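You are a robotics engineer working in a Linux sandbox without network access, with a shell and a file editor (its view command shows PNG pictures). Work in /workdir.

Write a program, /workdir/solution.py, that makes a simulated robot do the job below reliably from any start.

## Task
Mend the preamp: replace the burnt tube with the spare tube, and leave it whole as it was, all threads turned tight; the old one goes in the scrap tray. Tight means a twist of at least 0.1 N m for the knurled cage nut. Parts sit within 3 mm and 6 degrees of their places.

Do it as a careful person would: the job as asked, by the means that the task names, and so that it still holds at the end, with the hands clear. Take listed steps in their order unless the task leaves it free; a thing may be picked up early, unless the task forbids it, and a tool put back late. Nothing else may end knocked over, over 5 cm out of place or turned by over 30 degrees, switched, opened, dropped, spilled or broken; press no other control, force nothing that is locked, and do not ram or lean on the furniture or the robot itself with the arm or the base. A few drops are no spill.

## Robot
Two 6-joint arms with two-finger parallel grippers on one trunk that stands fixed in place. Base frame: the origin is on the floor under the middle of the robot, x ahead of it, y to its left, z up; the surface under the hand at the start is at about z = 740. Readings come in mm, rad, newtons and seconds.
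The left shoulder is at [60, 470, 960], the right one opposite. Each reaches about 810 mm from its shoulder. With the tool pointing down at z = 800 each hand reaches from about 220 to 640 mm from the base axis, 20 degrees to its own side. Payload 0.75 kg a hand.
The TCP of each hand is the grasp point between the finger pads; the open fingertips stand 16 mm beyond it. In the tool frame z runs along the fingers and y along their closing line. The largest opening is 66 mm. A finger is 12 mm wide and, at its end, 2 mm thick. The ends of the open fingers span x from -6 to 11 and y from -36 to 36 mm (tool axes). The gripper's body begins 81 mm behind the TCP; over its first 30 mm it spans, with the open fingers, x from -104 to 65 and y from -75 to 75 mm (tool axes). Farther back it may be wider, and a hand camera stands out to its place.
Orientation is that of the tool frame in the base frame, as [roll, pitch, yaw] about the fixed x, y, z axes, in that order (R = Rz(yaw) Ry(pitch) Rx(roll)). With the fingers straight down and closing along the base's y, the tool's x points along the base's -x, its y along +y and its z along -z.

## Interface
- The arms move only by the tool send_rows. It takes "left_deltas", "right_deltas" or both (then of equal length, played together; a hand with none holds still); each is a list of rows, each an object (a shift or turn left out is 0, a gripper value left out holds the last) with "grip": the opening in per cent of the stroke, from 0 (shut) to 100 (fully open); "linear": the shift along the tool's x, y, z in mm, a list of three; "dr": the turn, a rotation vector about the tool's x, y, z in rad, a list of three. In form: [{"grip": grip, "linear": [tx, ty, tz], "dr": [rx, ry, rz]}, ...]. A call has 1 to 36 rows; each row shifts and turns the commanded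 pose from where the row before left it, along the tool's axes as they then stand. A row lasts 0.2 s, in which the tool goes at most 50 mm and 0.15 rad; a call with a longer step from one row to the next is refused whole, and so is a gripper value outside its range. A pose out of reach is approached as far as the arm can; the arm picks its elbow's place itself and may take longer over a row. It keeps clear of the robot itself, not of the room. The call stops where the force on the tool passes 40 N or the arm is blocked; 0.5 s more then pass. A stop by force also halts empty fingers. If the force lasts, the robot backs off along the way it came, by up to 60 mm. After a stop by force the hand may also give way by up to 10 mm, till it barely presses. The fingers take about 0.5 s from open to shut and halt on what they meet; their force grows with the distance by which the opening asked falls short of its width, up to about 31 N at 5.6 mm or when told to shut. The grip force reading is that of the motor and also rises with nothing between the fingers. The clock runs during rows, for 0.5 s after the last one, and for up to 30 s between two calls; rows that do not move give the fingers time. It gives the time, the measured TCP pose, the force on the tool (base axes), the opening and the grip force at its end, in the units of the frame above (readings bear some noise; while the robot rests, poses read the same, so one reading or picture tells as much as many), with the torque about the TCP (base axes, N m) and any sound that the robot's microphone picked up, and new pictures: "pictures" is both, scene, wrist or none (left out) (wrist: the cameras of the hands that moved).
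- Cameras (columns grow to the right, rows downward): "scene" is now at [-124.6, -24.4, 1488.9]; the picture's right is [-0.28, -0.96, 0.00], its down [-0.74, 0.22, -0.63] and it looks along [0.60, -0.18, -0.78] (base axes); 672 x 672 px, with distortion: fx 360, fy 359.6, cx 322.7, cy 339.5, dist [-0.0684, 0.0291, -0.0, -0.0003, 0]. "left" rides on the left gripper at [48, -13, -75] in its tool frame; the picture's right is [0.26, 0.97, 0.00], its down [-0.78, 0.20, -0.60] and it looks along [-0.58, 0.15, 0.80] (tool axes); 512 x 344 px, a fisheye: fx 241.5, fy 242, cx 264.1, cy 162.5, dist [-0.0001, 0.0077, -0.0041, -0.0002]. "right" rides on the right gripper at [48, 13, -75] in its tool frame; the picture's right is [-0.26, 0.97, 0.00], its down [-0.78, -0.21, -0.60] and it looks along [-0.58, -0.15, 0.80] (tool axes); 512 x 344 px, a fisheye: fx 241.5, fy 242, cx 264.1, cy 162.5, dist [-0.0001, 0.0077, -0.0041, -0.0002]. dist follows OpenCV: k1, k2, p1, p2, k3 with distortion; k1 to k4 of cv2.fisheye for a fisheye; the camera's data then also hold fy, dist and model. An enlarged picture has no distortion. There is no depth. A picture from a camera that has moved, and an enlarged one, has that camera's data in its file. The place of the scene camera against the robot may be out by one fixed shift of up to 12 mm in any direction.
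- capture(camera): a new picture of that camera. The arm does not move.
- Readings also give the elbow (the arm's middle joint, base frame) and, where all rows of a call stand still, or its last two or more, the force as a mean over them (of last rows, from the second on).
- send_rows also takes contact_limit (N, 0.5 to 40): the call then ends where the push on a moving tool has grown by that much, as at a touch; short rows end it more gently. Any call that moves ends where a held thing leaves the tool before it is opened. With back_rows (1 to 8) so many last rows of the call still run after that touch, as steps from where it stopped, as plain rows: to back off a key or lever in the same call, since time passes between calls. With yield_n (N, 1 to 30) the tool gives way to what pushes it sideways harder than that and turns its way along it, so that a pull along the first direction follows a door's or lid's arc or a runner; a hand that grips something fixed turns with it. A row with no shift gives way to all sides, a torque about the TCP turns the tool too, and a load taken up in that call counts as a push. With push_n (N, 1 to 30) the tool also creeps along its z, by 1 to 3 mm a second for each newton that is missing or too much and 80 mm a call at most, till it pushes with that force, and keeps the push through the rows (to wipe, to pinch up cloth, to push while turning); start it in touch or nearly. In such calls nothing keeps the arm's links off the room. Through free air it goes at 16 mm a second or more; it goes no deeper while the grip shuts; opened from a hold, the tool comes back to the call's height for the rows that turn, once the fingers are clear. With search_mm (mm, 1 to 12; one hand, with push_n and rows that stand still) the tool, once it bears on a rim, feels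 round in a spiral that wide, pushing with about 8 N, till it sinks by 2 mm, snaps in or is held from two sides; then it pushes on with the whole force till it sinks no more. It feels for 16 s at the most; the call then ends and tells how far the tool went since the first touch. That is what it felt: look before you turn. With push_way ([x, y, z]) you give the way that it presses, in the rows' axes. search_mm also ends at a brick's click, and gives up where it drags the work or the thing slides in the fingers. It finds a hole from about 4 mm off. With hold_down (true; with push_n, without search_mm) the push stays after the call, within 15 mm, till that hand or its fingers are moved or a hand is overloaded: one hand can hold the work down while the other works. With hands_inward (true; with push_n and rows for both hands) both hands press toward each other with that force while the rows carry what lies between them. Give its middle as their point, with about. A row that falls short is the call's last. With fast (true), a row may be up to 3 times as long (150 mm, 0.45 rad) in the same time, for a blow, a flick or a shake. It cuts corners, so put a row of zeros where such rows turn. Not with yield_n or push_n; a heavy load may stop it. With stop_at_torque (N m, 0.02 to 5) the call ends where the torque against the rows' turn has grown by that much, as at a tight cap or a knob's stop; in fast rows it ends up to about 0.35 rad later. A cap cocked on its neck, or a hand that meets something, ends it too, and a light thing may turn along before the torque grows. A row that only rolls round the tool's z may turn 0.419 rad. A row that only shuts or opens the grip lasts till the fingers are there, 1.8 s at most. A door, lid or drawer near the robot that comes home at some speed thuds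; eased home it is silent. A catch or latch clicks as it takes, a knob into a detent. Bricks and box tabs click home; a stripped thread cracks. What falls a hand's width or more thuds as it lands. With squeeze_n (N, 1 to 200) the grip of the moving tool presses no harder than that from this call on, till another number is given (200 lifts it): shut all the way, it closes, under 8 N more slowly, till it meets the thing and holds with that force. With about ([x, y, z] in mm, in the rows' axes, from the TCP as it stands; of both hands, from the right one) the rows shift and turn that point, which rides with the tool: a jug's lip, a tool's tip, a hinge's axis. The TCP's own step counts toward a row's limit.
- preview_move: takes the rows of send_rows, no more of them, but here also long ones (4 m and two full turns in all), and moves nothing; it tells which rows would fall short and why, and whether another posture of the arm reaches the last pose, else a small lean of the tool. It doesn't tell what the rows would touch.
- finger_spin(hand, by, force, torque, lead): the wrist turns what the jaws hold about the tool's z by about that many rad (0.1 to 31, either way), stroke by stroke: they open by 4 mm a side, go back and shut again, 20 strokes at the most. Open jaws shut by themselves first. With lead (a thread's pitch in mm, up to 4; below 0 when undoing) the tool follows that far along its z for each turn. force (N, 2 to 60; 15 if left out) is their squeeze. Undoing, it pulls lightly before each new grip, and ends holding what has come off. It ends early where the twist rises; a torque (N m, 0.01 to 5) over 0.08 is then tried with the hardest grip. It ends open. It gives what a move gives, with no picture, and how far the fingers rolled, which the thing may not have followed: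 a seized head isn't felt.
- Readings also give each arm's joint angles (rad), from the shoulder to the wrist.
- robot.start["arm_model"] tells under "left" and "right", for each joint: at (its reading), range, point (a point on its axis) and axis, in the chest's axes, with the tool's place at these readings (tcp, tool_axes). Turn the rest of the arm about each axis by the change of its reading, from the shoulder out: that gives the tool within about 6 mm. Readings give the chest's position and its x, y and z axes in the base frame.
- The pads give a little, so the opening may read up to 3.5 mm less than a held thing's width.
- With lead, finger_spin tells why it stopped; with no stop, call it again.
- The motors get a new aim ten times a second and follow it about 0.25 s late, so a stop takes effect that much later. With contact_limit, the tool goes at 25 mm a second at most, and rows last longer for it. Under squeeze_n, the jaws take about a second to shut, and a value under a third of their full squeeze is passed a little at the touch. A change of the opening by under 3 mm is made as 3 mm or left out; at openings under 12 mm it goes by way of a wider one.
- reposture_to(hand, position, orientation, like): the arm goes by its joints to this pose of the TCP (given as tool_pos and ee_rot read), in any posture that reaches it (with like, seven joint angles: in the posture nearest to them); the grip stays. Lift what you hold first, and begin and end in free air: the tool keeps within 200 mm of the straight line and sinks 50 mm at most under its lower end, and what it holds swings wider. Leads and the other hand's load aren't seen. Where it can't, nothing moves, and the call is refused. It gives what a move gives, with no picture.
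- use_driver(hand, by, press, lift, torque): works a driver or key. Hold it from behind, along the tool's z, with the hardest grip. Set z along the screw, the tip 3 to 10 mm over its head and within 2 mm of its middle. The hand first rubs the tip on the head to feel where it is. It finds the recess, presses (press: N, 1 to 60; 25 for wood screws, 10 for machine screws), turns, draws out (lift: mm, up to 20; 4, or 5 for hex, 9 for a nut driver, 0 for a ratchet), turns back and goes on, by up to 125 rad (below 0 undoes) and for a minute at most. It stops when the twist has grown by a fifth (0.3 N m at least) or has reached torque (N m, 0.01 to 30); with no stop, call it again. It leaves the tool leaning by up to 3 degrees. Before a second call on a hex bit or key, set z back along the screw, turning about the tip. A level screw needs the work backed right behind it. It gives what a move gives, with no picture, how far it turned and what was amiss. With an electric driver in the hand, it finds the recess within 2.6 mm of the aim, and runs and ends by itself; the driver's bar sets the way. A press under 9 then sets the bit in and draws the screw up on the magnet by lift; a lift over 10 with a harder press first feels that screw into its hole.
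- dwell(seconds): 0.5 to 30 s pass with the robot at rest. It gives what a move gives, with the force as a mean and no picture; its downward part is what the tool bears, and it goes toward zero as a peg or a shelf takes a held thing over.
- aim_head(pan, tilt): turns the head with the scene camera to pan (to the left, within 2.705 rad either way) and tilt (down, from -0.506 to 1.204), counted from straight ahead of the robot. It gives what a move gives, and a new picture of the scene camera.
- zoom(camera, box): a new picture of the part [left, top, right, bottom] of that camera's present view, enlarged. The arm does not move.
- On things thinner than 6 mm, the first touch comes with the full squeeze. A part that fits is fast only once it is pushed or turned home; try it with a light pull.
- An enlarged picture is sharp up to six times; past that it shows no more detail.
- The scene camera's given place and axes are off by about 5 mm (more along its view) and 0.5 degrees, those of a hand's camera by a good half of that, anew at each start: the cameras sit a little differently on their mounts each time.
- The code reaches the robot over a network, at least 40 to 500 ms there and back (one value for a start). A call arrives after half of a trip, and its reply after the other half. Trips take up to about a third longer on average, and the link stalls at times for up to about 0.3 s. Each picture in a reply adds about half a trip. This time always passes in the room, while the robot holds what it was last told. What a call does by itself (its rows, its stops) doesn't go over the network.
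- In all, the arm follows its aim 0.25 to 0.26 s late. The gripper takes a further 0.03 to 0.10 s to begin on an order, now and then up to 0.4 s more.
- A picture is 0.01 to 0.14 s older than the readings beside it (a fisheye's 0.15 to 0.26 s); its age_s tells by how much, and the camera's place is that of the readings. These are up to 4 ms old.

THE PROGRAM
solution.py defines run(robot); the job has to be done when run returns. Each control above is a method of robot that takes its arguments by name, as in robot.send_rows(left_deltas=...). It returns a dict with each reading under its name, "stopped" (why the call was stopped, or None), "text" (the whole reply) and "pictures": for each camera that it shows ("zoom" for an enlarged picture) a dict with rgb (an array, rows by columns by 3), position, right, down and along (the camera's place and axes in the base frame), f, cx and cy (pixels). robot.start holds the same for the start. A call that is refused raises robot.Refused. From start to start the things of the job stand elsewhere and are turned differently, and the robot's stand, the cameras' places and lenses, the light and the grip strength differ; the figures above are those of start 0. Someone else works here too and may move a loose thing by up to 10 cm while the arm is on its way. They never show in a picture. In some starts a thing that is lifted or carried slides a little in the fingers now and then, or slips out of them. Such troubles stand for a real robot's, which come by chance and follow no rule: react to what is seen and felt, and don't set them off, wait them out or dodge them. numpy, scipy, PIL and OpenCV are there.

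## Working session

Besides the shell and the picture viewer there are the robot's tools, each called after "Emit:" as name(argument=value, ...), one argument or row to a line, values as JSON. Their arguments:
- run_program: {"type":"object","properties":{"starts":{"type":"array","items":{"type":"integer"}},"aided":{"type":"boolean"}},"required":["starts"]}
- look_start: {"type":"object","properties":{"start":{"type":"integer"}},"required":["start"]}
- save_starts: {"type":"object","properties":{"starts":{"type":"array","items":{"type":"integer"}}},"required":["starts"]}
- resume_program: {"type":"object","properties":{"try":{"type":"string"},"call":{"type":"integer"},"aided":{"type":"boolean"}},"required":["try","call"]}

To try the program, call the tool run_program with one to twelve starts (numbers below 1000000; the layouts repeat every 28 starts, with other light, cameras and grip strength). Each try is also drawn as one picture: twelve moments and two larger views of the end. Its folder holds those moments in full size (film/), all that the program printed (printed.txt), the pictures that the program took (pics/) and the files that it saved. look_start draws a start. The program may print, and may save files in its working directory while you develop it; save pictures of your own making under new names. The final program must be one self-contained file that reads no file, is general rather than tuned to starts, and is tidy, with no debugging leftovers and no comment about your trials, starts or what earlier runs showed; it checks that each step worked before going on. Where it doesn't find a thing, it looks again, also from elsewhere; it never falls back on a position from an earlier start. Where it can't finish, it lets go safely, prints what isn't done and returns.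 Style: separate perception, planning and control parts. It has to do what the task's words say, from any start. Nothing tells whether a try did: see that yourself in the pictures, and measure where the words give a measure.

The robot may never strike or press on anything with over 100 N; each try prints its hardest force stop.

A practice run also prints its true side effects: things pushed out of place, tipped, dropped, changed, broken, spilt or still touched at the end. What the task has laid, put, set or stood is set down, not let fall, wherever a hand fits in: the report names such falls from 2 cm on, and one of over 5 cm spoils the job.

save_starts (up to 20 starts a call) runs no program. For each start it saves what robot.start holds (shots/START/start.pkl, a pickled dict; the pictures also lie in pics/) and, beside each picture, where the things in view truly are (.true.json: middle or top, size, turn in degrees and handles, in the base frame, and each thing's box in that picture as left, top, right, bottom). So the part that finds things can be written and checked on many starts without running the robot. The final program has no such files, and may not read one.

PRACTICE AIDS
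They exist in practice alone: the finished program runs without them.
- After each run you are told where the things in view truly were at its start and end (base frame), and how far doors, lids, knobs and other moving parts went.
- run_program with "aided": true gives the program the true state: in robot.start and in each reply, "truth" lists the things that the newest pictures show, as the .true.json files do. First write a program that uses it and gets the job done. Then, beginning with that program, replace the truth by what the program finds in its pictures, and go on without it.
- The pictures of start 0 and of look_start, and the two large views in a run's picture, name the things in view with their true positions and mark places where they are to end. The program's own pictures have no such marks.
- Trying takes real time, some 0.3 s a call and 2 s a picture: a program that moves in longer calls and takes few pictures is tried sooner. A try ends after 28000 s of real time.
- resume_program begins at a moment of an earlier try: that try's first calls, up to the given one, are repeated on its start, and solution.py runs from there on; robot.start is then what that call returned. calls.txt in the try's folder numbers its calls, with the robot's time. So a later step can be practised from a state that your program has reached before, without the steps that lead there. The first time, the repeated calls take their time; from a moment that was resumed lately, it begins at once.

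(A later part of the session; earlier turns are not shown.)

```bash
cd /workdir; sed -n '/===== scrap/,/===== fit spare/p' runs/046_start97/log.txt | grep -v "CHECK\|fit#.*regist\|mottle" | sed 's/  */ /g' | cut -c1-180; echo; sed -n '/===== scrap/,/===== fit spare/p' runs/046_start114/log.txt | grep -v "CHECK\|fit#.*regist\|mottle" | sed 's/  */ /g' | cut -c1-180
```

```text
===== scrap
 #249 t388 go left [ 250. 550. 1080.] miss [ 2.2 0.7 -2. ] [-0.8 0.7 -0. ] q [-0.37 -0.52 1.98 -0.06 1.67 -0.39]
 #252 t389 plan_carry burnt tube l 3.0: [451. 110. 848.] lean 50 az 179 camup e1.7 r-1.3 -> [ 410. -124. 768.] lean 38 az 119 camdn e0.9 r0.0
 #254 t399 go left [451. 110. 903.] miss [-0.4 1.3 3.4] [ 0.3 -0.5 -0.4] q [ 1. 0.47 1.71 -1.18 0.78 -1.38]
 #257 t402 glide True miss [ 0.6 -0.2 1. ] [ 0.2 -0.3 0. ] F [ 1.9 -3.2 4.3]
 #260 t404 glide True miss [ 0.1 0.1 -0.3] [-0. -0.1 -0.1] F [ 1.8 -2.1 4.3]
 #260 t404 settle [ 0.1 0.1 -0.3] [-0. -0.1 -0.1]
 #261 t406 clasp open 25.2 sq 22.8 [burnt tube: est-true [-1.3 -0.1 0.5] tilt 0.0/0 yaw -0.6/-90.0 true [457.0, 110.0, 830.0]]
 #262 send_rows: None ['heard: pop']
 #262 t407 press [0. 0. 4.] -> 8.5 open 25.2 F [ 0. -1.9 -8.4]
 #263 t408 press [0. 0. 4.] -> 14.4 open 25.2 F [ 1.8 -3.1 -8.1]
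 #264 t410 glide True miss [ 0.5 1.3 -0.8] [-0. -0. 0.2] F [ 0.3 1.6 -9.6]
 fit#266 fitted n=77 s=0.69 [-0.2 -0.2 1.1] [0.6 3.3 0.1]
 #266 t411 measure_hold True open 25.2 [burnt tube: est-true [-1.8 -0.7 1.6] tilt 3.3/3 yaw 179.4/-90.0 true [456.0, 109.0, 877.0]]
Setback while trying to lay the burnt tube in the scrap tray: there is no place for the burnt tube.
===== recover
 #268 t420 go left [ 250. 550. 1080.] miss [ 1.4 1.3 -2.7] [-0.4 0.5 0.1] q [-0.37 -0.51 1.98 -0.05 1.68 -0.4 ]
 fit#272 find_preamp n=851 s=0.61 [ 0.5 1.9 -0.7] [-0.1 -0. -0.3]
 #272 t422 find_preamp True [460.53 110.01 740. ] yaw -0.30 offset [ 3.43 -0.22 0. ] fix [-3. -4.4 6.9] [ 0.3 -0.2 -0. ]
===== scrap
 #274 t430 go left [358. 447. 806.] miss [-0.8 0.3 0.9] [-0.1 0.1 0. ] q [-0.21 0.47 2.03 0.47 1.21 -2.66]
 fit#276 fitted n=77 s=0.59 [0.1 0.2 0.5] [-0.5 0.5 -0.7]
 wide n=76 s=0.61 [0.1 0.3 0.6] [-0.4 0.5 -0.8]
 #276 t431 measure_hold True open 25.2 [burnt tube: est-true [ 0.1 2.9 -0.2] tilt 93.1/93 yaw 59.3/-30.0 true [347.0, 430.0, 798.0]]
 #277 t434 glide True miss [-0.7 -1.2 0.6] [0.1 0.3 0.2] F [3.4 0. 4.5]
 #278 t435 glide True miss [-1.5 -0.3 -2.5] [-0.1 0.2 -0. ] F [-11.8 -0.3 13. ]
 #280 t438 glide True miss [-0.3 0.2 -0.7] [0.2 0.1 0.3] F [11.2 1.3 -7.7]
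 #282 t439 plan_carry burnt tube l 3.4: [361. 450. 761.] lean 43 az 60 camdn e2.0 r0.5 -> [ 410. -124. 768.] lean 38 az 119 camdn e0.9 r-0.0
 #284 t442 go left [361. 450. 816.] miss [-0.4 1. -3.1] [-0.1 0.3 -0.1] q [-0.23 0.48 1.99 0.48 1.3 -2.66]
 fit#286 lay_by_picture n=156 s=0.55 [-7.8 1.7 -0.2] [ 1.5 -0.9 -0.9]
 fit#286 lay_by_picture n=155 s=0.56 [ 5.6 6.7 -0.8] [ 1.3 -0.8 7.3]
 #286 t443 locate True [burnt tube: est-true [ 0.6 2.1 -0.4] tilt 92.5/93 yaw 58.8/-29.0 true [341.0, 435.0, 754.0]]
 #287 t445 glide True miss [-0.6 -0.6 -0.4] [-0.2 0.2 -0.3] F [4.3 0.5 4.2]
 #289 t446 locate True [burnt tube: est-true [ 0.6 2.3 -0.4] tilt 92.5/93 yaw 58.5/-29.0 true [341.0, 435.0, 754.0]]
 #290 t448 glide True miss [-0.2 0.7 0.4] [ 0. -0. -0.] F [-9.6 -2.4 7.2]
 #290 t448 settle [-0.2 0.7 0.4] [ 0. -0. -0.]
 #291 t450 clasp open 25.6 sq 22.3 [burnt tube: est-true [ 0.6 3.3 -0.4] tilt 92.5/93 yaw 58.5/-31.0 true [341.0, 434.0, 754.0]]
 #292 t452 glide True miss [-0.3 -0.4 0.1] [ 0.1 -0.1 -0.2] F [12.3 2.4 -8.4]
 fit#294 fitted n=68 s=0.65 [ 0.3 0.2 -0.4] [ 3.9 -2.4 0.1]
 #294 t453 measure_hold True open 25.6 [burnt tube: est-true [ 0.8 2.7 -1.6] tilt 88.1/93 yaw 58.8/-31.0 true [341.0, 435.0, 800.0]]
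 #296 t464 go left [ 410. -124. 812.] miss [ 2. -1.3 2.8] [-0.5 -0.4 -0.1] q [ 1.05 0.97 1.02 0.01 0.42 -0.09]
 fit#298 fitted n=75 s=0.61 [-0.3 -0. 0.3] [-3.3 -1.2 -1.9]
 wide n=75 s=0.62 [-0.3 -0.1 0.2] [-3.6 -1.4 -2. ]
 #298 t465 measure_hold True open 25.6 [burnt tube: est-true [-2.8 1.8 0.3] tilt 90.9/92 yaw 116.9/29.0 true [415.0, -140.0, 802.0]]
 fit#299 lay_by_picture n=54 s=0.91 [-0.3 0.1 -2. ] [ 0.3 0.4 -1.3]
 fit#299 lay_by_picture n=54 s=0.90 [-1.1 -0.4 -2. ] [ 0.2 0.3 -1.2]
 #299 t465 locate True [scrap tray: est-true [-2.5 1.4 0. ] tilt 0.0/0 yaw 117.4/-62.0 true [417.0, -140.0, 753.0]]
 #300 t467 glide True miss [ 0.2 -0.9 1.3] [ 0.2 -0.2 0.1] F [-11.7 21.2 2.9]
 #301 t469 glide True miss [-1.6 0.6 0.5] [-0. -0.2 -0.1] F [-10.5 20.1 4.5]
 #302 t470 glide True miss [-1.4 -0.1 -1.6] [ 0.1 -0.1 -0.2] F [0.1 0.9 7.7]
 #304 t473 glide True miss [ 0.4 -0. 1. ] [-0.1 0. 0.2] F [ 11.2 -22.9 -7.8]
 #306 t481 go left [ 250. 550. 1080.] miss [ 1.3 -0.7 0.4] [0.1 0.8 0.2] q [-0.39 -0.51 1.98 -0.04 1.67 -0.42]
 #307 t485 go right [ 405. -169. 987.] miss [-1.4 3.8 -1.8] [0. 0.2 0.4] q [ 0.68 0.34 1.34 0.08 1.46 -0.04]
 #309 t486 matches 0.90
 #309 t486 find_in_tray True [-2. -9. 18.] [burnt tube: est-true [ 1.5 2.4 -0.4] tilt 92.5/93 yaw 117.0/30.0 true [422.0, -138.0, 758.0]]
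===== fit spare tube

===== scrap
 #263 t396 go left [ 250. 550. 1080.] miss [ 1.9 0.6 -0.3] [ 0.1 0.1 -0.1] q [-0.36 -0.47 1.96 -0.04 1.7 -0.42]
 fit#267 lay_by_picture n=157 s=0.82 [ 0.3 3.3 -0.4] [-0.3 -0. 0.8]
 #267 t397 search cage True [cage: est-true [-0.4 1.7 0.2] tilt 0.0/0 yaw 60.8/-30.0 true [622.0, 520.0, 790.0]]
 #267 t397 plan_carry burnt tube r 2.9: [450. 59. 847.] lean 60 az 180 camup e0.9 r-1.1 -> [ 485. -166. 775.] lean 18 az -122 camdn e1.6 r0.3
 #269 t408 go right [450. 59. 902.] miss [-0.1 2.1 4.8] [-0.1 -0.8 0.3] q [ 1.15 0.95 0.9 -1.04 1.1 -1.53]
 #272 t410 glide True miss [-0.5 1.3 2.7] [ 0.1 -0.3 0.5] F [-0.3 -1. 5. ]
 #275 t413 glide True miss [-0.7 -0.8 -1.2] [-0.2 0. -0.2] F [ -5.5 -12.2 4.6]
 #276 t414 settle [-0.4 -0.8 -0.7] [-0.1 -0.1 -0.2]
 #277 t415 clasp open 25.2 sq 25.9 [burnt tube: est-true [-0.7 -0.7 0.5] tilt 0.0/0 yaw -0.0/-90.0 true [457.0, 60.0, 830.0]]
 #278 t416 press [0. 0. 4.] -> 0.2 open 25.2 F [ 6.4 14.1 -14.7]
 #279 send_rows: None ['heard: pop']
 #279 t417 press [0. 0. 7.] -> 30.0 open 25.2 F [ 0.2 -0.3 -7.7]
 #280 t420 glide True miss [0.3 0.8 0. ] [ 0.1 -0.2 0.3] F [-0.1 -1. -8.2]
 fit#282 fitted n=78 s=0.64 [-0.4 -0.3 0.4] [-0.7 1.2 -0.2]
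 #282 t421 measure_hold True open 25.2 [burnt tube: est-true [-1.9 -0.1 0.4] tilt 1.5/2 yaw 179.5/-90.0 true [457.0, 58.0, 876.0]]
 #283 t429 go right [ 485. -166. 820.] miss [-1.1 0.6 -2.7] [ 0.2 0.1 -0.2] q [ 0.55 0.59 1.55 0.23 0.75 -0.56]
 fit#285 fitted n=78 s=0.65 [-0.1 0. 0.3] [ 0.6 -0.1 0.4]
 #285 t430 measure_hold True open 25.2 [burnt tube: est-true [-0.2 -0.9 2. ] tilt 78.5/77 yaw -121.8/147.0 true [492.0, -153.0, 809.0]]
 fit#286 lay_by_picture n=55 s=0.94 [ 1.1 3.3 -1.5] [ 0.9 -0.6 -0.7]
 fit#286 lay_by_picture n=64 s=0.88 [ 2.7 -1. -2.3] [ 0.9 -0.5 -0.7]
 #286 t430 locate True [scrap tray: est-true [-16.5 -25.3 0. ] tilt 0.0/0 yaw 57.1/-123.0 true [490.0, -153.0, 753.0]]
 #287 t432 glide True miss [-0.5 0. -0.5] [-0.3 0. -0.2] F [13.7 9.3 -5.4]
 #288 t433 glide True miss [ 0.2 0.7 -0.3] [-0.1 0.1 -0. ] F [4. 1.6 5.2]
 #289 t435 glide True miss [-2.1 -1.1 -3.5] [-0.3 0.2 0. ] F [-10.5 -6.6 9.5]
 #291 t438 glide True miss [-0.2 0.3 0.3] [-0. 0.1 0.3] F [-1.3 0.4 -8.7]
 #293 t441 go right [ 461. -207. 992.] miss [-1.1 -0. -0.3] [-0.2 0.3 0.3] q [ 0.56 0.43 1.2 0.06 1.53 -0.23]
 #295 t442 matches 0.81
 #295 t442 find_in_tray True [12. -3. 18.] [burnt tube: est-true [ 6.5 6.8 -5.4] tilt 92.5/81 yaw -126.0/146.0 true [476.0, -176.0, 763.0]]
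===== fit spare tube
```

```bash
cd /workdir; wc -l src/*.py; ls runs | tail -20
```

```text
   117 src/a_geom.py
   387 src/ba_vision.py
   249 src/bb_parts.py
   169 src/bc_find.py
   126 src/bd_fallen.py
   160 src/c_kin.py
   292 src/cc_plan.py
   356 src/d_hand.py
   257 src/e_bench.py
   502 src/f_job.py
   139 src/g_job.py
  2754 total
044_start87
044_start88
044_start89
044_start90
044_start91
044_start92
044_start93
045_start92
046_start112
046_start113
046_start114
046_start115
046_start120
046_start121
046_start88
046_start93
046_start94
046_start95
046_start96
046_start97
```

```bash
cd /workdir; cat src/g_job.py
```

```text
# ======================================================================
# Control: the job, step by step
# ======================================================================

TRIES_PER_STEP = 9


class Job(Worker):
    """Picks each step from where the parts are, so that it can go on after any setback."""

    def __init__(self, robot):
        super().__init__(robot)
        self.uncalibrated, self.burnt = list(self.hands), None

    def steps_left(self):
        """What remains to be done, in its order: each step's name, its method and that method's arguments."""
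        bench, steps = self.bench, []
        if self.uncalibrated:
            steps.append(("find the things on the bench", self.orient))
        steps += [(f"find where the {part.name} fell", self.find, part) for part in bench.movable if part.fallen]
        in_the_way = [part for part in (*bench.nuts, bench.cage, bench.bar)
                      if part.askew or not bench.spare.seated and (part.bearer is not None or not part.known)]
        in_the_way.sort(key=lambda part: part.askew and part.middle[2] < TABLE + 85)
        steps += [(f"take the {part.name} off", self.remove, part) for part in in_the_way]
        if self.burnt is None or self.burnt.bearer is not bench.tray:
            steps.append(("lay the burnt tube in the scrap tray", self.scrap))
        for part in (bench.spare, bench.bar, bench.cage):
            if steps or not part.seated:
                steps.append((f"fit the {part.name}", self.fit, part))
        opened = bool(steps)
        return steps + [(f"screw the {nut.name} tight", self.fasten, nut)
                        for nut in bench.nuts[::-1] if opened or not nut.seated]

    def orient(self):
        bench = self.bench
        self.find_preamp()
        bench.find_leaflet()
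        bench.survey()
        bench.preamp.doubt = 0.2
        while self.uncalibrated:
            self.calibrate(self.uncalibrated[0])
            self.uncalibrated.pop(0)
        for thing in (bench.spare, bench.tray):
            if thing.place is None:
                self.find(thing)

    def remove(self, part):
        if not part.known:
            return self.find(part)
        if isinstance(part, Nut) and part.bearer is self.bench.preamp and not part.askew:
            self.unscrew(part)
        self.bench.survey()
        places = self.parking(part)
        self.set_down(self.fetch(part, places, self.hands), places)

    def scrap(self):
        bench = self.bench
        if self.burnt is None:
            self.withdraw()
            self.burnt = bench.burnt_tube()
            if self.burnt is None:
                raise Setback("the burnt tube cannot be told from the others")
            self.burnt.see_as_burnt()
            bench.spare.seat = self.burnt.seat
        self.find(bench.tray)
        if self.burnt.place is None:
            self.find(self.burnt)
        places = tray_places(bench.tray)
        self.set_down(self.fetch(self.burnt, places, self.hands), places, bench.tray)
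        if not self.look_in_tray(self.burnt):
            self.burnt.lose(fallen=True)
            raise Setback("the burnt tube does not show in the tray")

    def fit(self, part):
        self.find(part)
        places = likenesses(part, self.bench.preamp.frame @ part.seat, part.rise, fitting=True)
        self.seat(self.fetch(part, places, self.hands), places)

    def fasten(self, nut):
        if nut.bearer is self.bench.preamp and nut.place[2, 3] > NUT_FOOT + THREAD - 0.2:
            self.unscrew(nut)
        if nut.wrong_way_up:
            self.find(nut)
            self.turn_over(nut)
        if nut.bearer is not self.bench.preamp:
            self.find(nut)
            places = self.parking(nut)
            self.screw_on(self.fetch(nut, Options(places.frames, places.costs, fitting=True), [self.hand_for(nut)]))
        self.tighten(nut)

    def recover(self):
        """After a setback: lets go of what is not being carried, clears the view and looks at the preamp afresh."""
        bench = self.bench
        for hand in self.hands:
            if not hand.held and hand.squeeze > 5:
                hand.relax(grip_row(hand.opening + 11), {})
        if bench.cage.fallen and bench.over_seat(bench.cage):
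            bench.cage.bearer, bench.cage.place, bench.cage.askew = bench.preamp, shifted(bench.cage.seat, 8 * Z), True
        self.find_preamp()
        bench.preamp.doubt = 3.0

    def work(self):
        failures, shaken = [], False
        while self.steps_left():
            name, step, *arguments = self.steps_left()[0]
            if failures.count(name) == TRIES_PER_STEP:
                return
            try:
                if shaken:
                    self.recover()
                shaken = False
                step(*arguments)
            except Setback as setback:
                print(f"Setback while trying to {name}: {setback}.")
                failures.append(name)
                shaken = True

    def leave(self):
        """Sets down whatever is still held and takes the hands away."""
        for hand in self.hands:
            try:
                if hand.held:
                    self.set_down(hand, self.parking(hand.held))
                elif hand.squeeze > 5:
                    hand.relax(grip_row(hand.opening + 11), {})
                if not self.at_home(hand):
                    self.go(hand, self.home_of(hand))
            except Setback as setback:
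                print(f"The {hand.side} hand is not clear: {setback}.")


def run(robot):
    job = Job(robot)
    job.work()
    job.leave()
    left = [name for name, *_ in job.steps_left()]
    print("Not done: " + "; ".join(left) + "." if left else "The preamp is mended.")
```

```bash
cd /workdir; sed -n 1,330p src/f_job.py
```

```text
# ======================================================================
# Control: the moves that the job is made of
# ======================================================================

WRIST_END, NUT_IN_HAND, AWKWARD = 2.8, np.array([0.7, 0, 11.0]), 3.5


class Worker:
    def __init__(self, robot):
        self.link = Link(robot)
        self.hands = [Hand(self.link, side) for side in ("left", "right")]
        self.bench = Bench(self.link, self.hands)

    # ---- getting about

    @staticmethod
    def home_of(hand):
        return upright((250, 550 * hand.sign, 1080), 0)

    def at_home(self, hand):
        return norm(hand.miss(self.home_of(hand))[:3]) < 40

    def travel(self, hand, goal):
        """Takes the hand to goal round all known things, the other hand having gone out of its way."""
        for other in self.hands:
            if other is not hand and not self.at_home(other):
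                self.go(other, self.home_of(other))
        self.go(hand, goal)

    def go(self, hand, goal):
        obstacles, pace = self.bench.obstacles(), 26.0 if hand.held else 40.0
        for _ in range(3):
            if hand.follow(plan_route(hand, goal, obstacles, pace)):
                return
            if self.link.reply["stopped"]:
                break
        raise Setback(f"the {hand.side} arm was stopped on its way: {self.link.reply['stopped']}")

    def withdraw(self):
        for hand in self.hands:
            if not self.at_home(hand):
                self.go(hand, self.home_of(hand))

    # ---- finding things

    def find_preamp(self):
        self.withdraw()
        for pan, tilt in ((0.25, 0.95), (0.0, 0.85), (0.4, 1.05), (-0.3, 1.0)):
            self.link.call("aim_head", pan=pan, tilt=tilt)
            if self.bench.find_preamp():
                return
        raise Setback("the preamp was not found")

    def calibrate(self, hand):
        """Measures the hand's camera against its fingers, and the arm against the preamp."""
        bench = self.bench
        for station in mount_poses(hand, bench.free, bench.obstacles())[:4]:
            self.travel(hand, station)
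            if hand.find_mount():
                break
        else:
            raise Setback(f"the {hand.side} camera does not see its fingers")
        sightings = 0
        for back, height, yaw in ((40, 270, 0), (40, 240, -60), (80, 290, -30), (60, 260, 40)):
            self.travel(hand, upright(carry(bench.preamp.frame, (-back, 60 * hand.sign, height)), yaw * DEG * hand.sign))
            sightings += bench.bearings(hand)
            if sightings == 2:
                return
        raise Setback(f"the {hand.side} camera does not see the preamp")

    def look_from_above(self, point):
        """Takes a free hand to where its camera sees round a point; gives that hand, or None."""
        station = lookout([hand for hand in self.hands if not hand.held], point, self.bench.obstacles())
        if station:
            station[0].grip(STROKE)
            self.travel(*station)
        return station and station[0]

    def look_round(self, part, point):
        """Looks for a fallen part round a point, from one side after another; tells whether it was found."""
        bench, point = self.bench, np.r_[point[:2], TABLE + 50]
        self.withdraw()
        sightings = [bench.sighting(bench.scene_view(point + lattice((-120, 120), (-130, 130), (-50, 90), 300)), part, bench.arms())]
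        for offset in ((20, 0, 0), (-80, 0, 0), (60, 80, 0), (60, -80, 0)):
            hand = self.look_from_above(point + offset)
            if hand:
                view = hand.view()
                slack = 1.5 if norm(point - bench.preamp.middle) < 250 and bench.bearings(hand, view) else 5.0
                sightings.insert(0, bench.sighting(view, part, [hand.fingers(3)], slack))
                if len(sightings) > 2 and isinstance(part, Nut) and bench.find_fallen(part, sightings, point, 0.4):
                    sightings[0] = bench.sighting(hand.close_view(part.corners, 2.5), part, [hand.fingers(3)], slack)
                if len(sightings) > 2 and bench.find_fallen(part, sightings, point):
                    return True
        return False

    def look_in_tray(self, tube):
        """Looks into the tray from one side and then another; tells whether the tube lies in it."""
        for offset in (0, -70):
            hand = self.look_from_above(self.bench.tray.middle + X * offset)
            if hand and self.bench.find_in_tray(hand, tube):
                return True
        return False

    def find_fallen(self, part):
        """Looks for a part where it fell; a nut or the bar, which may lie on its side, also where its colour shows."""
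        bench, point = self.bench, part.last[:3, 3]
        if part in bench.tubes and bench.tray.known and norm(point - bench.tray.middle) < 200 and self.look_in_tray(part):
            part.fallen = False
            return
        if (part.topples or bench.over_seat(part)) and self.look_round(part, point):
            return
        if part.topples:
            self.withdraw()
            if any(self.look_round(part, hint) for hint in bench.hints(part)):
                return
        if part.known:
            part.lose()
        part.fallen = False

    def find(self, thing):
        """Makes sure of a thing's place: by the scene camera, else by the hands' cameras from several sides."""
        bench = self.bench
        if thing.fallen:
            self.find_fallen(thing)
        bench.survey()
        if thing.place is None and not all(map(self.at_home, self.hands)):
            self.withdraw()
            bench.survey()
        near = bench.preamp.middle * Y if thing.last is None else thing.last[:3, 3]
        points = lattice((200, 560), (-260, 580), TABLE, 210)
        for point in sorted(points, key=lambda point: norm((point - near)[:2]))[:8]:
            hand = None if thing.known else self.look_from_above(point)
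            if hand:
                bench.scan(hand, thing, point)
        if not thing.known:
            thing.fallen = thing.tumbled
            raise Setback(f"the {thing.name} was not found")

    def sight(self, hand, thing):
        """Looks at a thing from where the hand is, before it comes nearer."""
        bench = self.bench
        if bench.preamp in (thing, thing.bearer) and not thing.askew:
            if not bench.bearings(hand):
                raise Setback("the preamp is not where it was")
        elif not (bench.locate_askew if thing.askew else bench.locate)(hand, thing):
            thing.lose(fallen=thing.askew)
            raise Setback(f"the {thing.name} is not where it was")

    def look(self, hand):
        """Measures the held thing against the fingers and the hand against the preamp."""
        self.bench.measure_hold(hand)
        self.sight(hand, self.bench.preamp)

    # ---- taking and putting

    def reach(self, hand, thing, grasp):
        """Brings the open fingers round a thing, looking as they come."""
        hand.grip(thing.opening)
        self.travel(hand, shifted(thing.frame @ grasp, Z * 55))
        self.sight(hand, thing)
        self.close_in(hand, thing, grasp)

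    def close_in(self, hand, thing, grasp):
        for _ in range(2):
            hand.glide(shifted(thing.frame @ grasp, Z * 27), pace=10)
            self.sight(hand, thing)
            hand.glide(thing.frame @ grasp, pace=5)
            if hand.miss(thing.frame @ grasp)[2] > -5.5:
                hand.settle(thing.frame @ grasp, across=0.9, height=1.2, tilt=0.02, tries=3)
                return
            thing.doubt = self.bench.preamp.doubt = 3.0
        raise Setback(f"the fingers do not get round the {thing.name}")

    def clasp(self, hand, thing):
        hand.relax(grip_row(0), squeeze_n=thing.squeeze)
        self.check_grip(hand, thing)

    @staticmethod
    def check_grip(hand, thing):
        if abs(hand.opening - thing.width) > 3.5:
            if thing.askew or thing.bearer is None:
                thing.lose(fallen=thing.askew or bool(thing.topples))
            raise Setback(f"the {thing.name} is not between the fingers")

    @staticmethod
    def comes_free(hand, forces):
        """Pulls upwards with these forces in turn; where the thing stays, the hand goes back to where it was."""
        start = hand.frame
        for force in forces:
            for _ in range(3):
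                rise = hand.press(force * Z)
                if hand.position[2] > start[2, 3] + 11:
                    return True
                if rise < 1.5:
                    break
        hand.glide(start, pace=4)
        return False

    def take(self, thing, plan):
        hand, preamp = plan.hand, self.bench.preamp
        rise, plugged = thing.rise if thing.bearer else 45.0, isinstance(thing, Tube) and thing.bearer is preamp
        self.reach(hand, thing, plan.turn @ plan.grasp)
        start = clear = thing.frame @ plan.turn @ plan.grasp
        if isinstance(thing, Cage) and thing.askew:
            clear = shifted(preamp.frame @ thing.seat, Z * (thing.place - thing.seat)[2, 3]) @ plan.grasp
        self.clasp(hand, thing)
        offset = (inv(hand.frame) @ start)[:3, 3] * [1, 0, 1]
        if plugged and not self.comes_free(hand, (4, 7, 10, 14, 18)):
            raise Setback("the tube does not come out of its socket")
        hand.held, thing.bearer, thing.place = thing, hand, pose(offset) @ inv(plan.grasp)
        thing.doubt, thing.seated, thing.askew = 3.0 if thing.askew else 1.5, False, False
        hand.glide(shifted(start, Z * 12), shifted(clear, Z * rise), pace=8)
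        self.bench.measure_hold(hand)

    def parking(self, thing):
        bench = self.bench
        places = parking_places(thing, bench.free, bench.obstacles(thing, bench.trunk), bench.preamp.middle)
        return places + tilted(thing, places, thing.topples if thing.askew or thing.bearer in self.hands else ())

    def best_for(self, hand, places):
        """The best of the places for the held thing as it is held, or None."""
        return places.best(hand, inv(hand.held.place), hand.held.opening, self.bench.obstacles())[1]

    def fetch(self, thing, goals, hands):
        """Takes a thing up in a grip that suits one of the goals, by way of a handier spot on the table if need be."""
        if thing.bearer in self.hands:
            if thing.bearer in hands and self.best_for(thing.bearer, goals) is not None:
                return thing.bearer
            self.set_down(thing.bearer, self.parking(thing))
            self.find(thing)
        obstacles = self.bench.obstacles(thing)
        plan = plan_carry(hands, thing, goals, obstacles)
        if plan is None or plan.cost > AWKWARD and thing.bearer is None:
            places = relay_places(hands, thing, self.parking(thing), goals, obstacles)
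            relay = plan_carry(self.hands, thing, places, obstacles)
            if relay and (plan is None or relay.cost < 1.5 * plan.cost):
                self.take(thing, relay)
                self.set_down(relay.hand, places)
                plan = plan_carry(hands, thing, goals, obstacles)
        if plan is None:
            raise Setback(f"no hand can carry the {thing.name}")
        self.take(thing, plan)
        return plan.hand

    def release(self, hand, bearer):
        thing, hand.held = hand.held, None
        thing.hand_to(bearer)
        hand.relax(grip_row(thing.opening), {})
        hand.glide(shifted(hand.frame, 40 * (-hand.frame[:3, 2] if thing.on_edge else Z)), pace=12)

    def set_down(self, hand, places, vessel=None):
        """Sets the held thing down at the best of the places, on the table or in a vessel, and lets go once it bears."""
        thing = hand.held
        for lift in (0, 5, 11):
            goal = self.best_for(hand, Options(shifted(places.frames, Z * lift), places.costs))
            if goal is not None:
                break
        else:
            raise Setback(f"there is no place for the {thing.name}")
        self.travel(hand, shifted(goal @ inv(thing.place), Z * 45))
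        self.bench.measure_hold(hand)
        if vessel:
            place = inv(vessel.frame) @ goal
            self.sight(hand, vessel)
            goal = vessel.frame @ place
            hand.glide(shifted(goal @ inv(thing.place), Z * 35), pace=8)
        tool = goal @ inv(thing.place)
        hand.glide(shifted(tool, Z * 9), pace=8)
        hand.glide(shifted(tool, -Z * (2 + lift / 2)), pace=3, push=-Z * (thing.weight + 0.7), rest=1)
        if hand.miss(tool)[2] < -8:
            raise Setback(f"something is in the way of the {thing.name}")
        self.release(hand, vessel)
        if thing.topples and thing.frame[2, 2] < np.cos(12 * DEG):
            thing.lose(fallen=True)
        elif not vessel:
            thing.lay(thing.spot)
            thing.doubt = 3.0

    def seat(self, hand, places):
        """Lowers the held part into its seat on the preamp and presses it home."""
        part, preamp, goal = hand.held, self.bench.preamp, self.best_for(hand, places)
        if goal is None:
            raise Setback(f"the {part.name} cannot be put in as it is held")
        place = inv(preamp.frame) @ goal

        def tool(height, aside=0 * Z):
            return shifted(preamp.frame @ place, Z * height + aside) @ inv(part.place)

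        def amiss():
            return carry(part.frame, Z * part.lead) - carry(preamp.frame @ place, Z * part.lead)

        self.travel(hand, tool(part.rise))
        self.look(hand)
        if isinstance(part, Cage):
            hand.settle(tool(part.rise), across=1.0, height=3, tilt=0.012, tries=3)
        for _ in range(4):
            hand.glide(tool(part.entry + 6), pace=7)
            self.look(hand)
            hand.settle(tool(part.entry + 4), carry(part.place, Z * part.lead), across=0.5, height=2, tilt=0.008, tries=5)
            self.link.sounds, part.doubt = "", 2.0
            hand.glide(tool(part.entry - 8), pace=2.5, rest=1)
            if amiss()[2] > part.entry - 5:
                hand.feel_in()
            if amiss()[2] < part.entry - 4:
                hand.glide(tool(0, amiss() * [1, 1, 0]), pace=2.5, rest=1)
                if self.press_home(hand, place) or self.swing_in(hand, place) and self.press_home(hand, place):
                    break
        else:
            raise Setback(f"the {part.name} does not go home")
        self.release(hand, preamp)
        part.place, preamp.doubt = place, 1.5
        self.check_seat(hand, part)

    def press_home(self, hand, place):
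        """Presses the held part down; a tube is home when it snaps in, any other part when it is seen to be down."""
        part = hand.held
        for force in part.presses:
            if "snap" not in self.link.sounds:
                hand.press(-force * Z)
        hand.relax({})
        if isinstance(part, Tube):
            return "snap" in self.link.sounds
        self.look(hand)
        amiss = twist_between(self.bench.preamp.frame @ place, part.frame)
        return amiss[2] < 4 and norm(amiss[3:]) < 0.04

    def swing_in(self, hand, place):
        """Where only one end of the held part is on its post, swings the other end across its own; tells whether it was so."""
```

```bash
cd /workdir; sed -n 330,510p src/f_job.py
```

```text
        """Where only one end of the held part is on its post, swings the other end across its own; tells whether it was so."""
        part, seat = hand.held, self.bench.preamp.frame @ place
        holes = [(0, side * POST_Y, part.lead) for side in (-1, 1)]
        low, high = sorted(carry(part.frame, holes), key=lambda hole: hole[2])
        if isinstance(part, Tube) or high[2] - low[2] < 0.6 * part.entry:
            return False
        start, askew = hand.frame, twist_between(seat, part.frame)[5]
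        hand.glide(*(twist_pose(np.r_[0, 0, -sink, 0, 0, swing - askew], low) @ start
                     for sink, swing in ((1, 0), (2, -0.025), (3, 0.025), (4, 0))), pace=1.2, push=-2 * Z)
        hand.glide(shifted(hand.frame, Z * (seat[2, 3] - part.frame[2, 3])), pace=2.5, rest=1)
        return True

    def check_seat(self, hand, part):
        amiss = self.bench.measure_seat(hand, part)
        part.seated = amiss is None or (max(norm(amiss[:2]), amiss[2]) < 4 and norm(amiss[3:]) < 0.05)
        if not part.seated:
            part.put(twist_pose(amiss, part.middle) @ part.frame)
            part.askew = True
            raise Setback(f"the {part.name} does not sit in its place")

    # ---- the nuts

    def over_post(self, hand, nut, height, wrist, point=NUT_IN_HAND):
        """The tool with this point of it on the nut's post and its last joint at wrist, as upright as its reach allows."""
        goal = carry(self.bench.preamp.frame, (*nut.seat[:2, 3], height))
        tool = upright(goal, 0)
        for _ in range(4):
            tool = hand.within_reach(shifted(tool, goal - carry(tool, point)))
            tool = tool @ flat(0 * Z, hand.sign * hand.model.postures(tool[None])[0, 5] - wrist)
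        return shifted(tool, goal - carry(tool, point))

    def hand_for(self, nut):
        spot = carry(self.bench.preamp.frame, nut.seat[:3, 3])
        return min(self.hands, key=lambda hand: norm(spot - hand.kinematics.shoulder))

    def grip_on_post(self, hand, nut, wrist):
        """The tool round a nut on its post, with the fingertips clear of the cage however it leans."""
        lean = norm(self.over_post(hand, nut, NUT_FOOT, wrist)[:2, 2])
        return self.over_post(hand, nut, NUT_FOOT + max(6 + 0.45 * (nut.place[2, 3] - NUT_FOOT), 5.6 + 14 * lean), wrist)

    def regrip(self, hand, nut, wrist):
        """Shuts the fingers on a nut on its post with the last joint at wrist, coming from afar or from the last stroke.

        A stretched arm sways as its wrist turns back, so it does that above the nut.
        """
        grip = self.grip_on_post(hand, nut, wrist)
        if norm(hand.miss(grip)[:3]) > 15:
            self.reach(hand, nut, inv(nut.frame) @ grip)
        else:
            hand.relax(grip_row(nut.opening))
            self.bench.preamp.doubt = 1.5
            if hand.joints[2] > ELBOW_EASY and hand.roll(wrist - hand.wrist, stop_at_torque=0.15):
                self.sight(hand, nut)
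            else:
                hand.glide(shifted(hand.frame, Z * 27), pace=8)
                hand.roll(wrist - hand.wrist)
                self.close_in(hand, nut, inv(nut.frame) @ grip)
        hand.settle(self.grip_on_post(hand, nut, wrist), NUT_IN_HAND, across=0.8, height=1.4, tilt=0.03)
        self.clasp(hand, nut)

    @staticmethod
    def count_turn(nut, angle):
        nut.place[2, 3] = np.clip(nut.place[2, 3] + PITCH * angle / (2 * np.pi), NUT_FOOT, NUT_FOOT + THREAD)

    def unscrew(self, nut):
        """Turns a nut off its post and lifts it clear."""
        hand, nut.seated = self.hand_for(nut), False
        for _ in range(12):
            self.regrip(hand, nut, -WRIST_END)
            start, grasp = hand.wrist, inv(nut.frame) @ hand.frame
            hand.roll(WRIST_END - start)
            self.check_grip(hand, nut)
            self.count_turn(nut, hand.wrist - start)
            if nut.place[2, 3] > NUT_FOOT + THREAD - 0.2 and self.comes_free(hand, (3, 4, 5.5)):
                break
        else:
            raise Setback(f"the {nut.name} does not come off")
        hand.held, nut.bearer, nut.place = nut, hand, inv(upright(Z * grasp[2, 3], 0))
        nut.doubt = 2.0
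        hand.glide(shifted(hand.frame, Z * 25), pace=10)
        self.bench.measure_hold(hand)

    @staticmethod
    def held_true(nut):
        """Tells whether a held nut can be turned about its own axis, with the fingertips clear of the cage."""
        foot = nut.place[:3, 3]
        return 13.0 < foot[2] < 21 and abs(foot[0] - NUT_IN_HAND[0]) < 2.8 and -nut.place[2, 2] > np.cos(0.14)

    def screw_on(self, hand):
        """Sets the held nut on its post and turns it till its thread holds against a pull."""
        nut = hand.held

        def tool(foot):
            return self.over_post(hand, nut, foot, WRIST_END, carry(nut.place, 0 * Z))

        self.travel(hand, tool(POST_TOP + 28))
        self.look(hand)
        for push in (5, 6.5, 8, 8):
            hand.glide(tool(POST_TOP + 6), pace=7)
            self.look(hand)
            if nut.wrong_way_up or not self.held_true(nut):
                break
            hand.settle(tool(POST_TOP + 3), carry(nut.place, 0 * Z), across=0.4, height=1.5, tilt=0.02)
            hand.glide(tool(NUT_FOOT + THREAD - 2), pace=2, rest=1)
            start = hand.position
            if hand.press(-push * Z) < 3.5:
                nut.misses += 1
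                for _ in range(3):
                    if hand.wrist > 1 - WRIST_END and norm((hand.position - start)[:2]) < 5:
                        hand.roll(-WRIST_END - hand.wrist, pace=0.25, push=-push * Z, stop_at_torque=0.2)
            if not self.comes_free(hand, (3, 4.5)):
                hand.held, nut.bearer, nut.place = None, self.bench.preamp, shifted(nut.seat, Z * (THREAD - 0.9))
                nut.misses = 0
                return
            hand.roll(WRIST_END - hand.wrist)
            self.bench.preamp.doubt = 2.0
        self.set_down(hand, self.parking(nut))
        raise Setback(f"the thread of the {nut.name} does not take")

    def turn_over(self, nut):
        """Lays a nut on its side, and from there on its other face."""
        places = turning_places(self.hands, nut, self.parking(nut), self.bench.obstacles(nut))
        self.set_down(self.fetch(nut, places, self.hands), places)
        top = nut.last[:3, 2]
        self.find(nut)
        if nut.askew:
            nut.put(nut.frame @ nut.turned(Y * np.pi * (nut.frame[:3, 2] @ top > 0)))
            places = self.parking(nut)
            self.set_down(self.fetch(nut, places, self.hands), places)
        nut.misses = 0

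    def tighten(self, nut):
        """Runs a nut down in strokes; the last bit goes in small steps."""
        hand = self.hand_for(nut)
        for _ in range(12):
            self.regrip(hand, nut, WRIST_END)
            start = hand.wrist
            run = min(2 * np.pi * (nut.place[2, 3] - NUT_FOOT) / PITCH - 2.0, start + WRIST_END)
            if run > 0.3:
                hand.roll(-run, pace=0.35, stop_at_torque=0.08)
            tight = self.wind_up(hand, nut)
            self.count_turn(nut, hand.wrist - start)
            if tight and self.stays_tight(hand, nut):
                break
        else:
            nut.place, nut.misses = shifted(nut.seat, Z * THREAD), 3
            raise Setback(f"the {nut.name} does not come tight")
        hand.relax(grip_row(nut.opening), {})
        hand.glide(shifted(hand.frame, Z * 40), pace=12)
        nut.place, self.bench.preamp.doubt = nut.seat.copy(), 1.5
        amiss = self.bench.measure_seat(hand, nut)
        nut.seated = amiss is None or amiss[2] < 2.2
        if not nut.seated:
            nut.place = shifted(nut.seat, Z * THREAD)
            raise Setback(f"the {nut.name} has jammed on its thread")

    def stays_tight(self, hand, nut):
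        """Tells whether a fresh grip meets the twist of a tight nut again."""
        self.regrip(hand, nut, min(hand.wrist + 1.2, WRIST_END))
        twists = []
        while len(twists) < 5 and max(twists, default=0) < 0.24:
            twists.append(hand.wind(-0.15))
        return twists[-1] >= 0.24 or np.median(twists[-3:]) > 0.16

    def wind_up(self, hand, nut):
        """Turns on in small steps to the end of the stroke; tells whether the twist has risen to that of a tight nut."""
        twists = [0.0, 0.0]
        while hand.wrist > 0.2 - WRIST_END and len(twists) < 32:
            self.check_grip(hand, nut)
            twists.append(hand.wind(-0.2))
            if min(twists[-3:]) > 0.12 or min(twists[-2:]) > 0.17:
                return True
        return False
```

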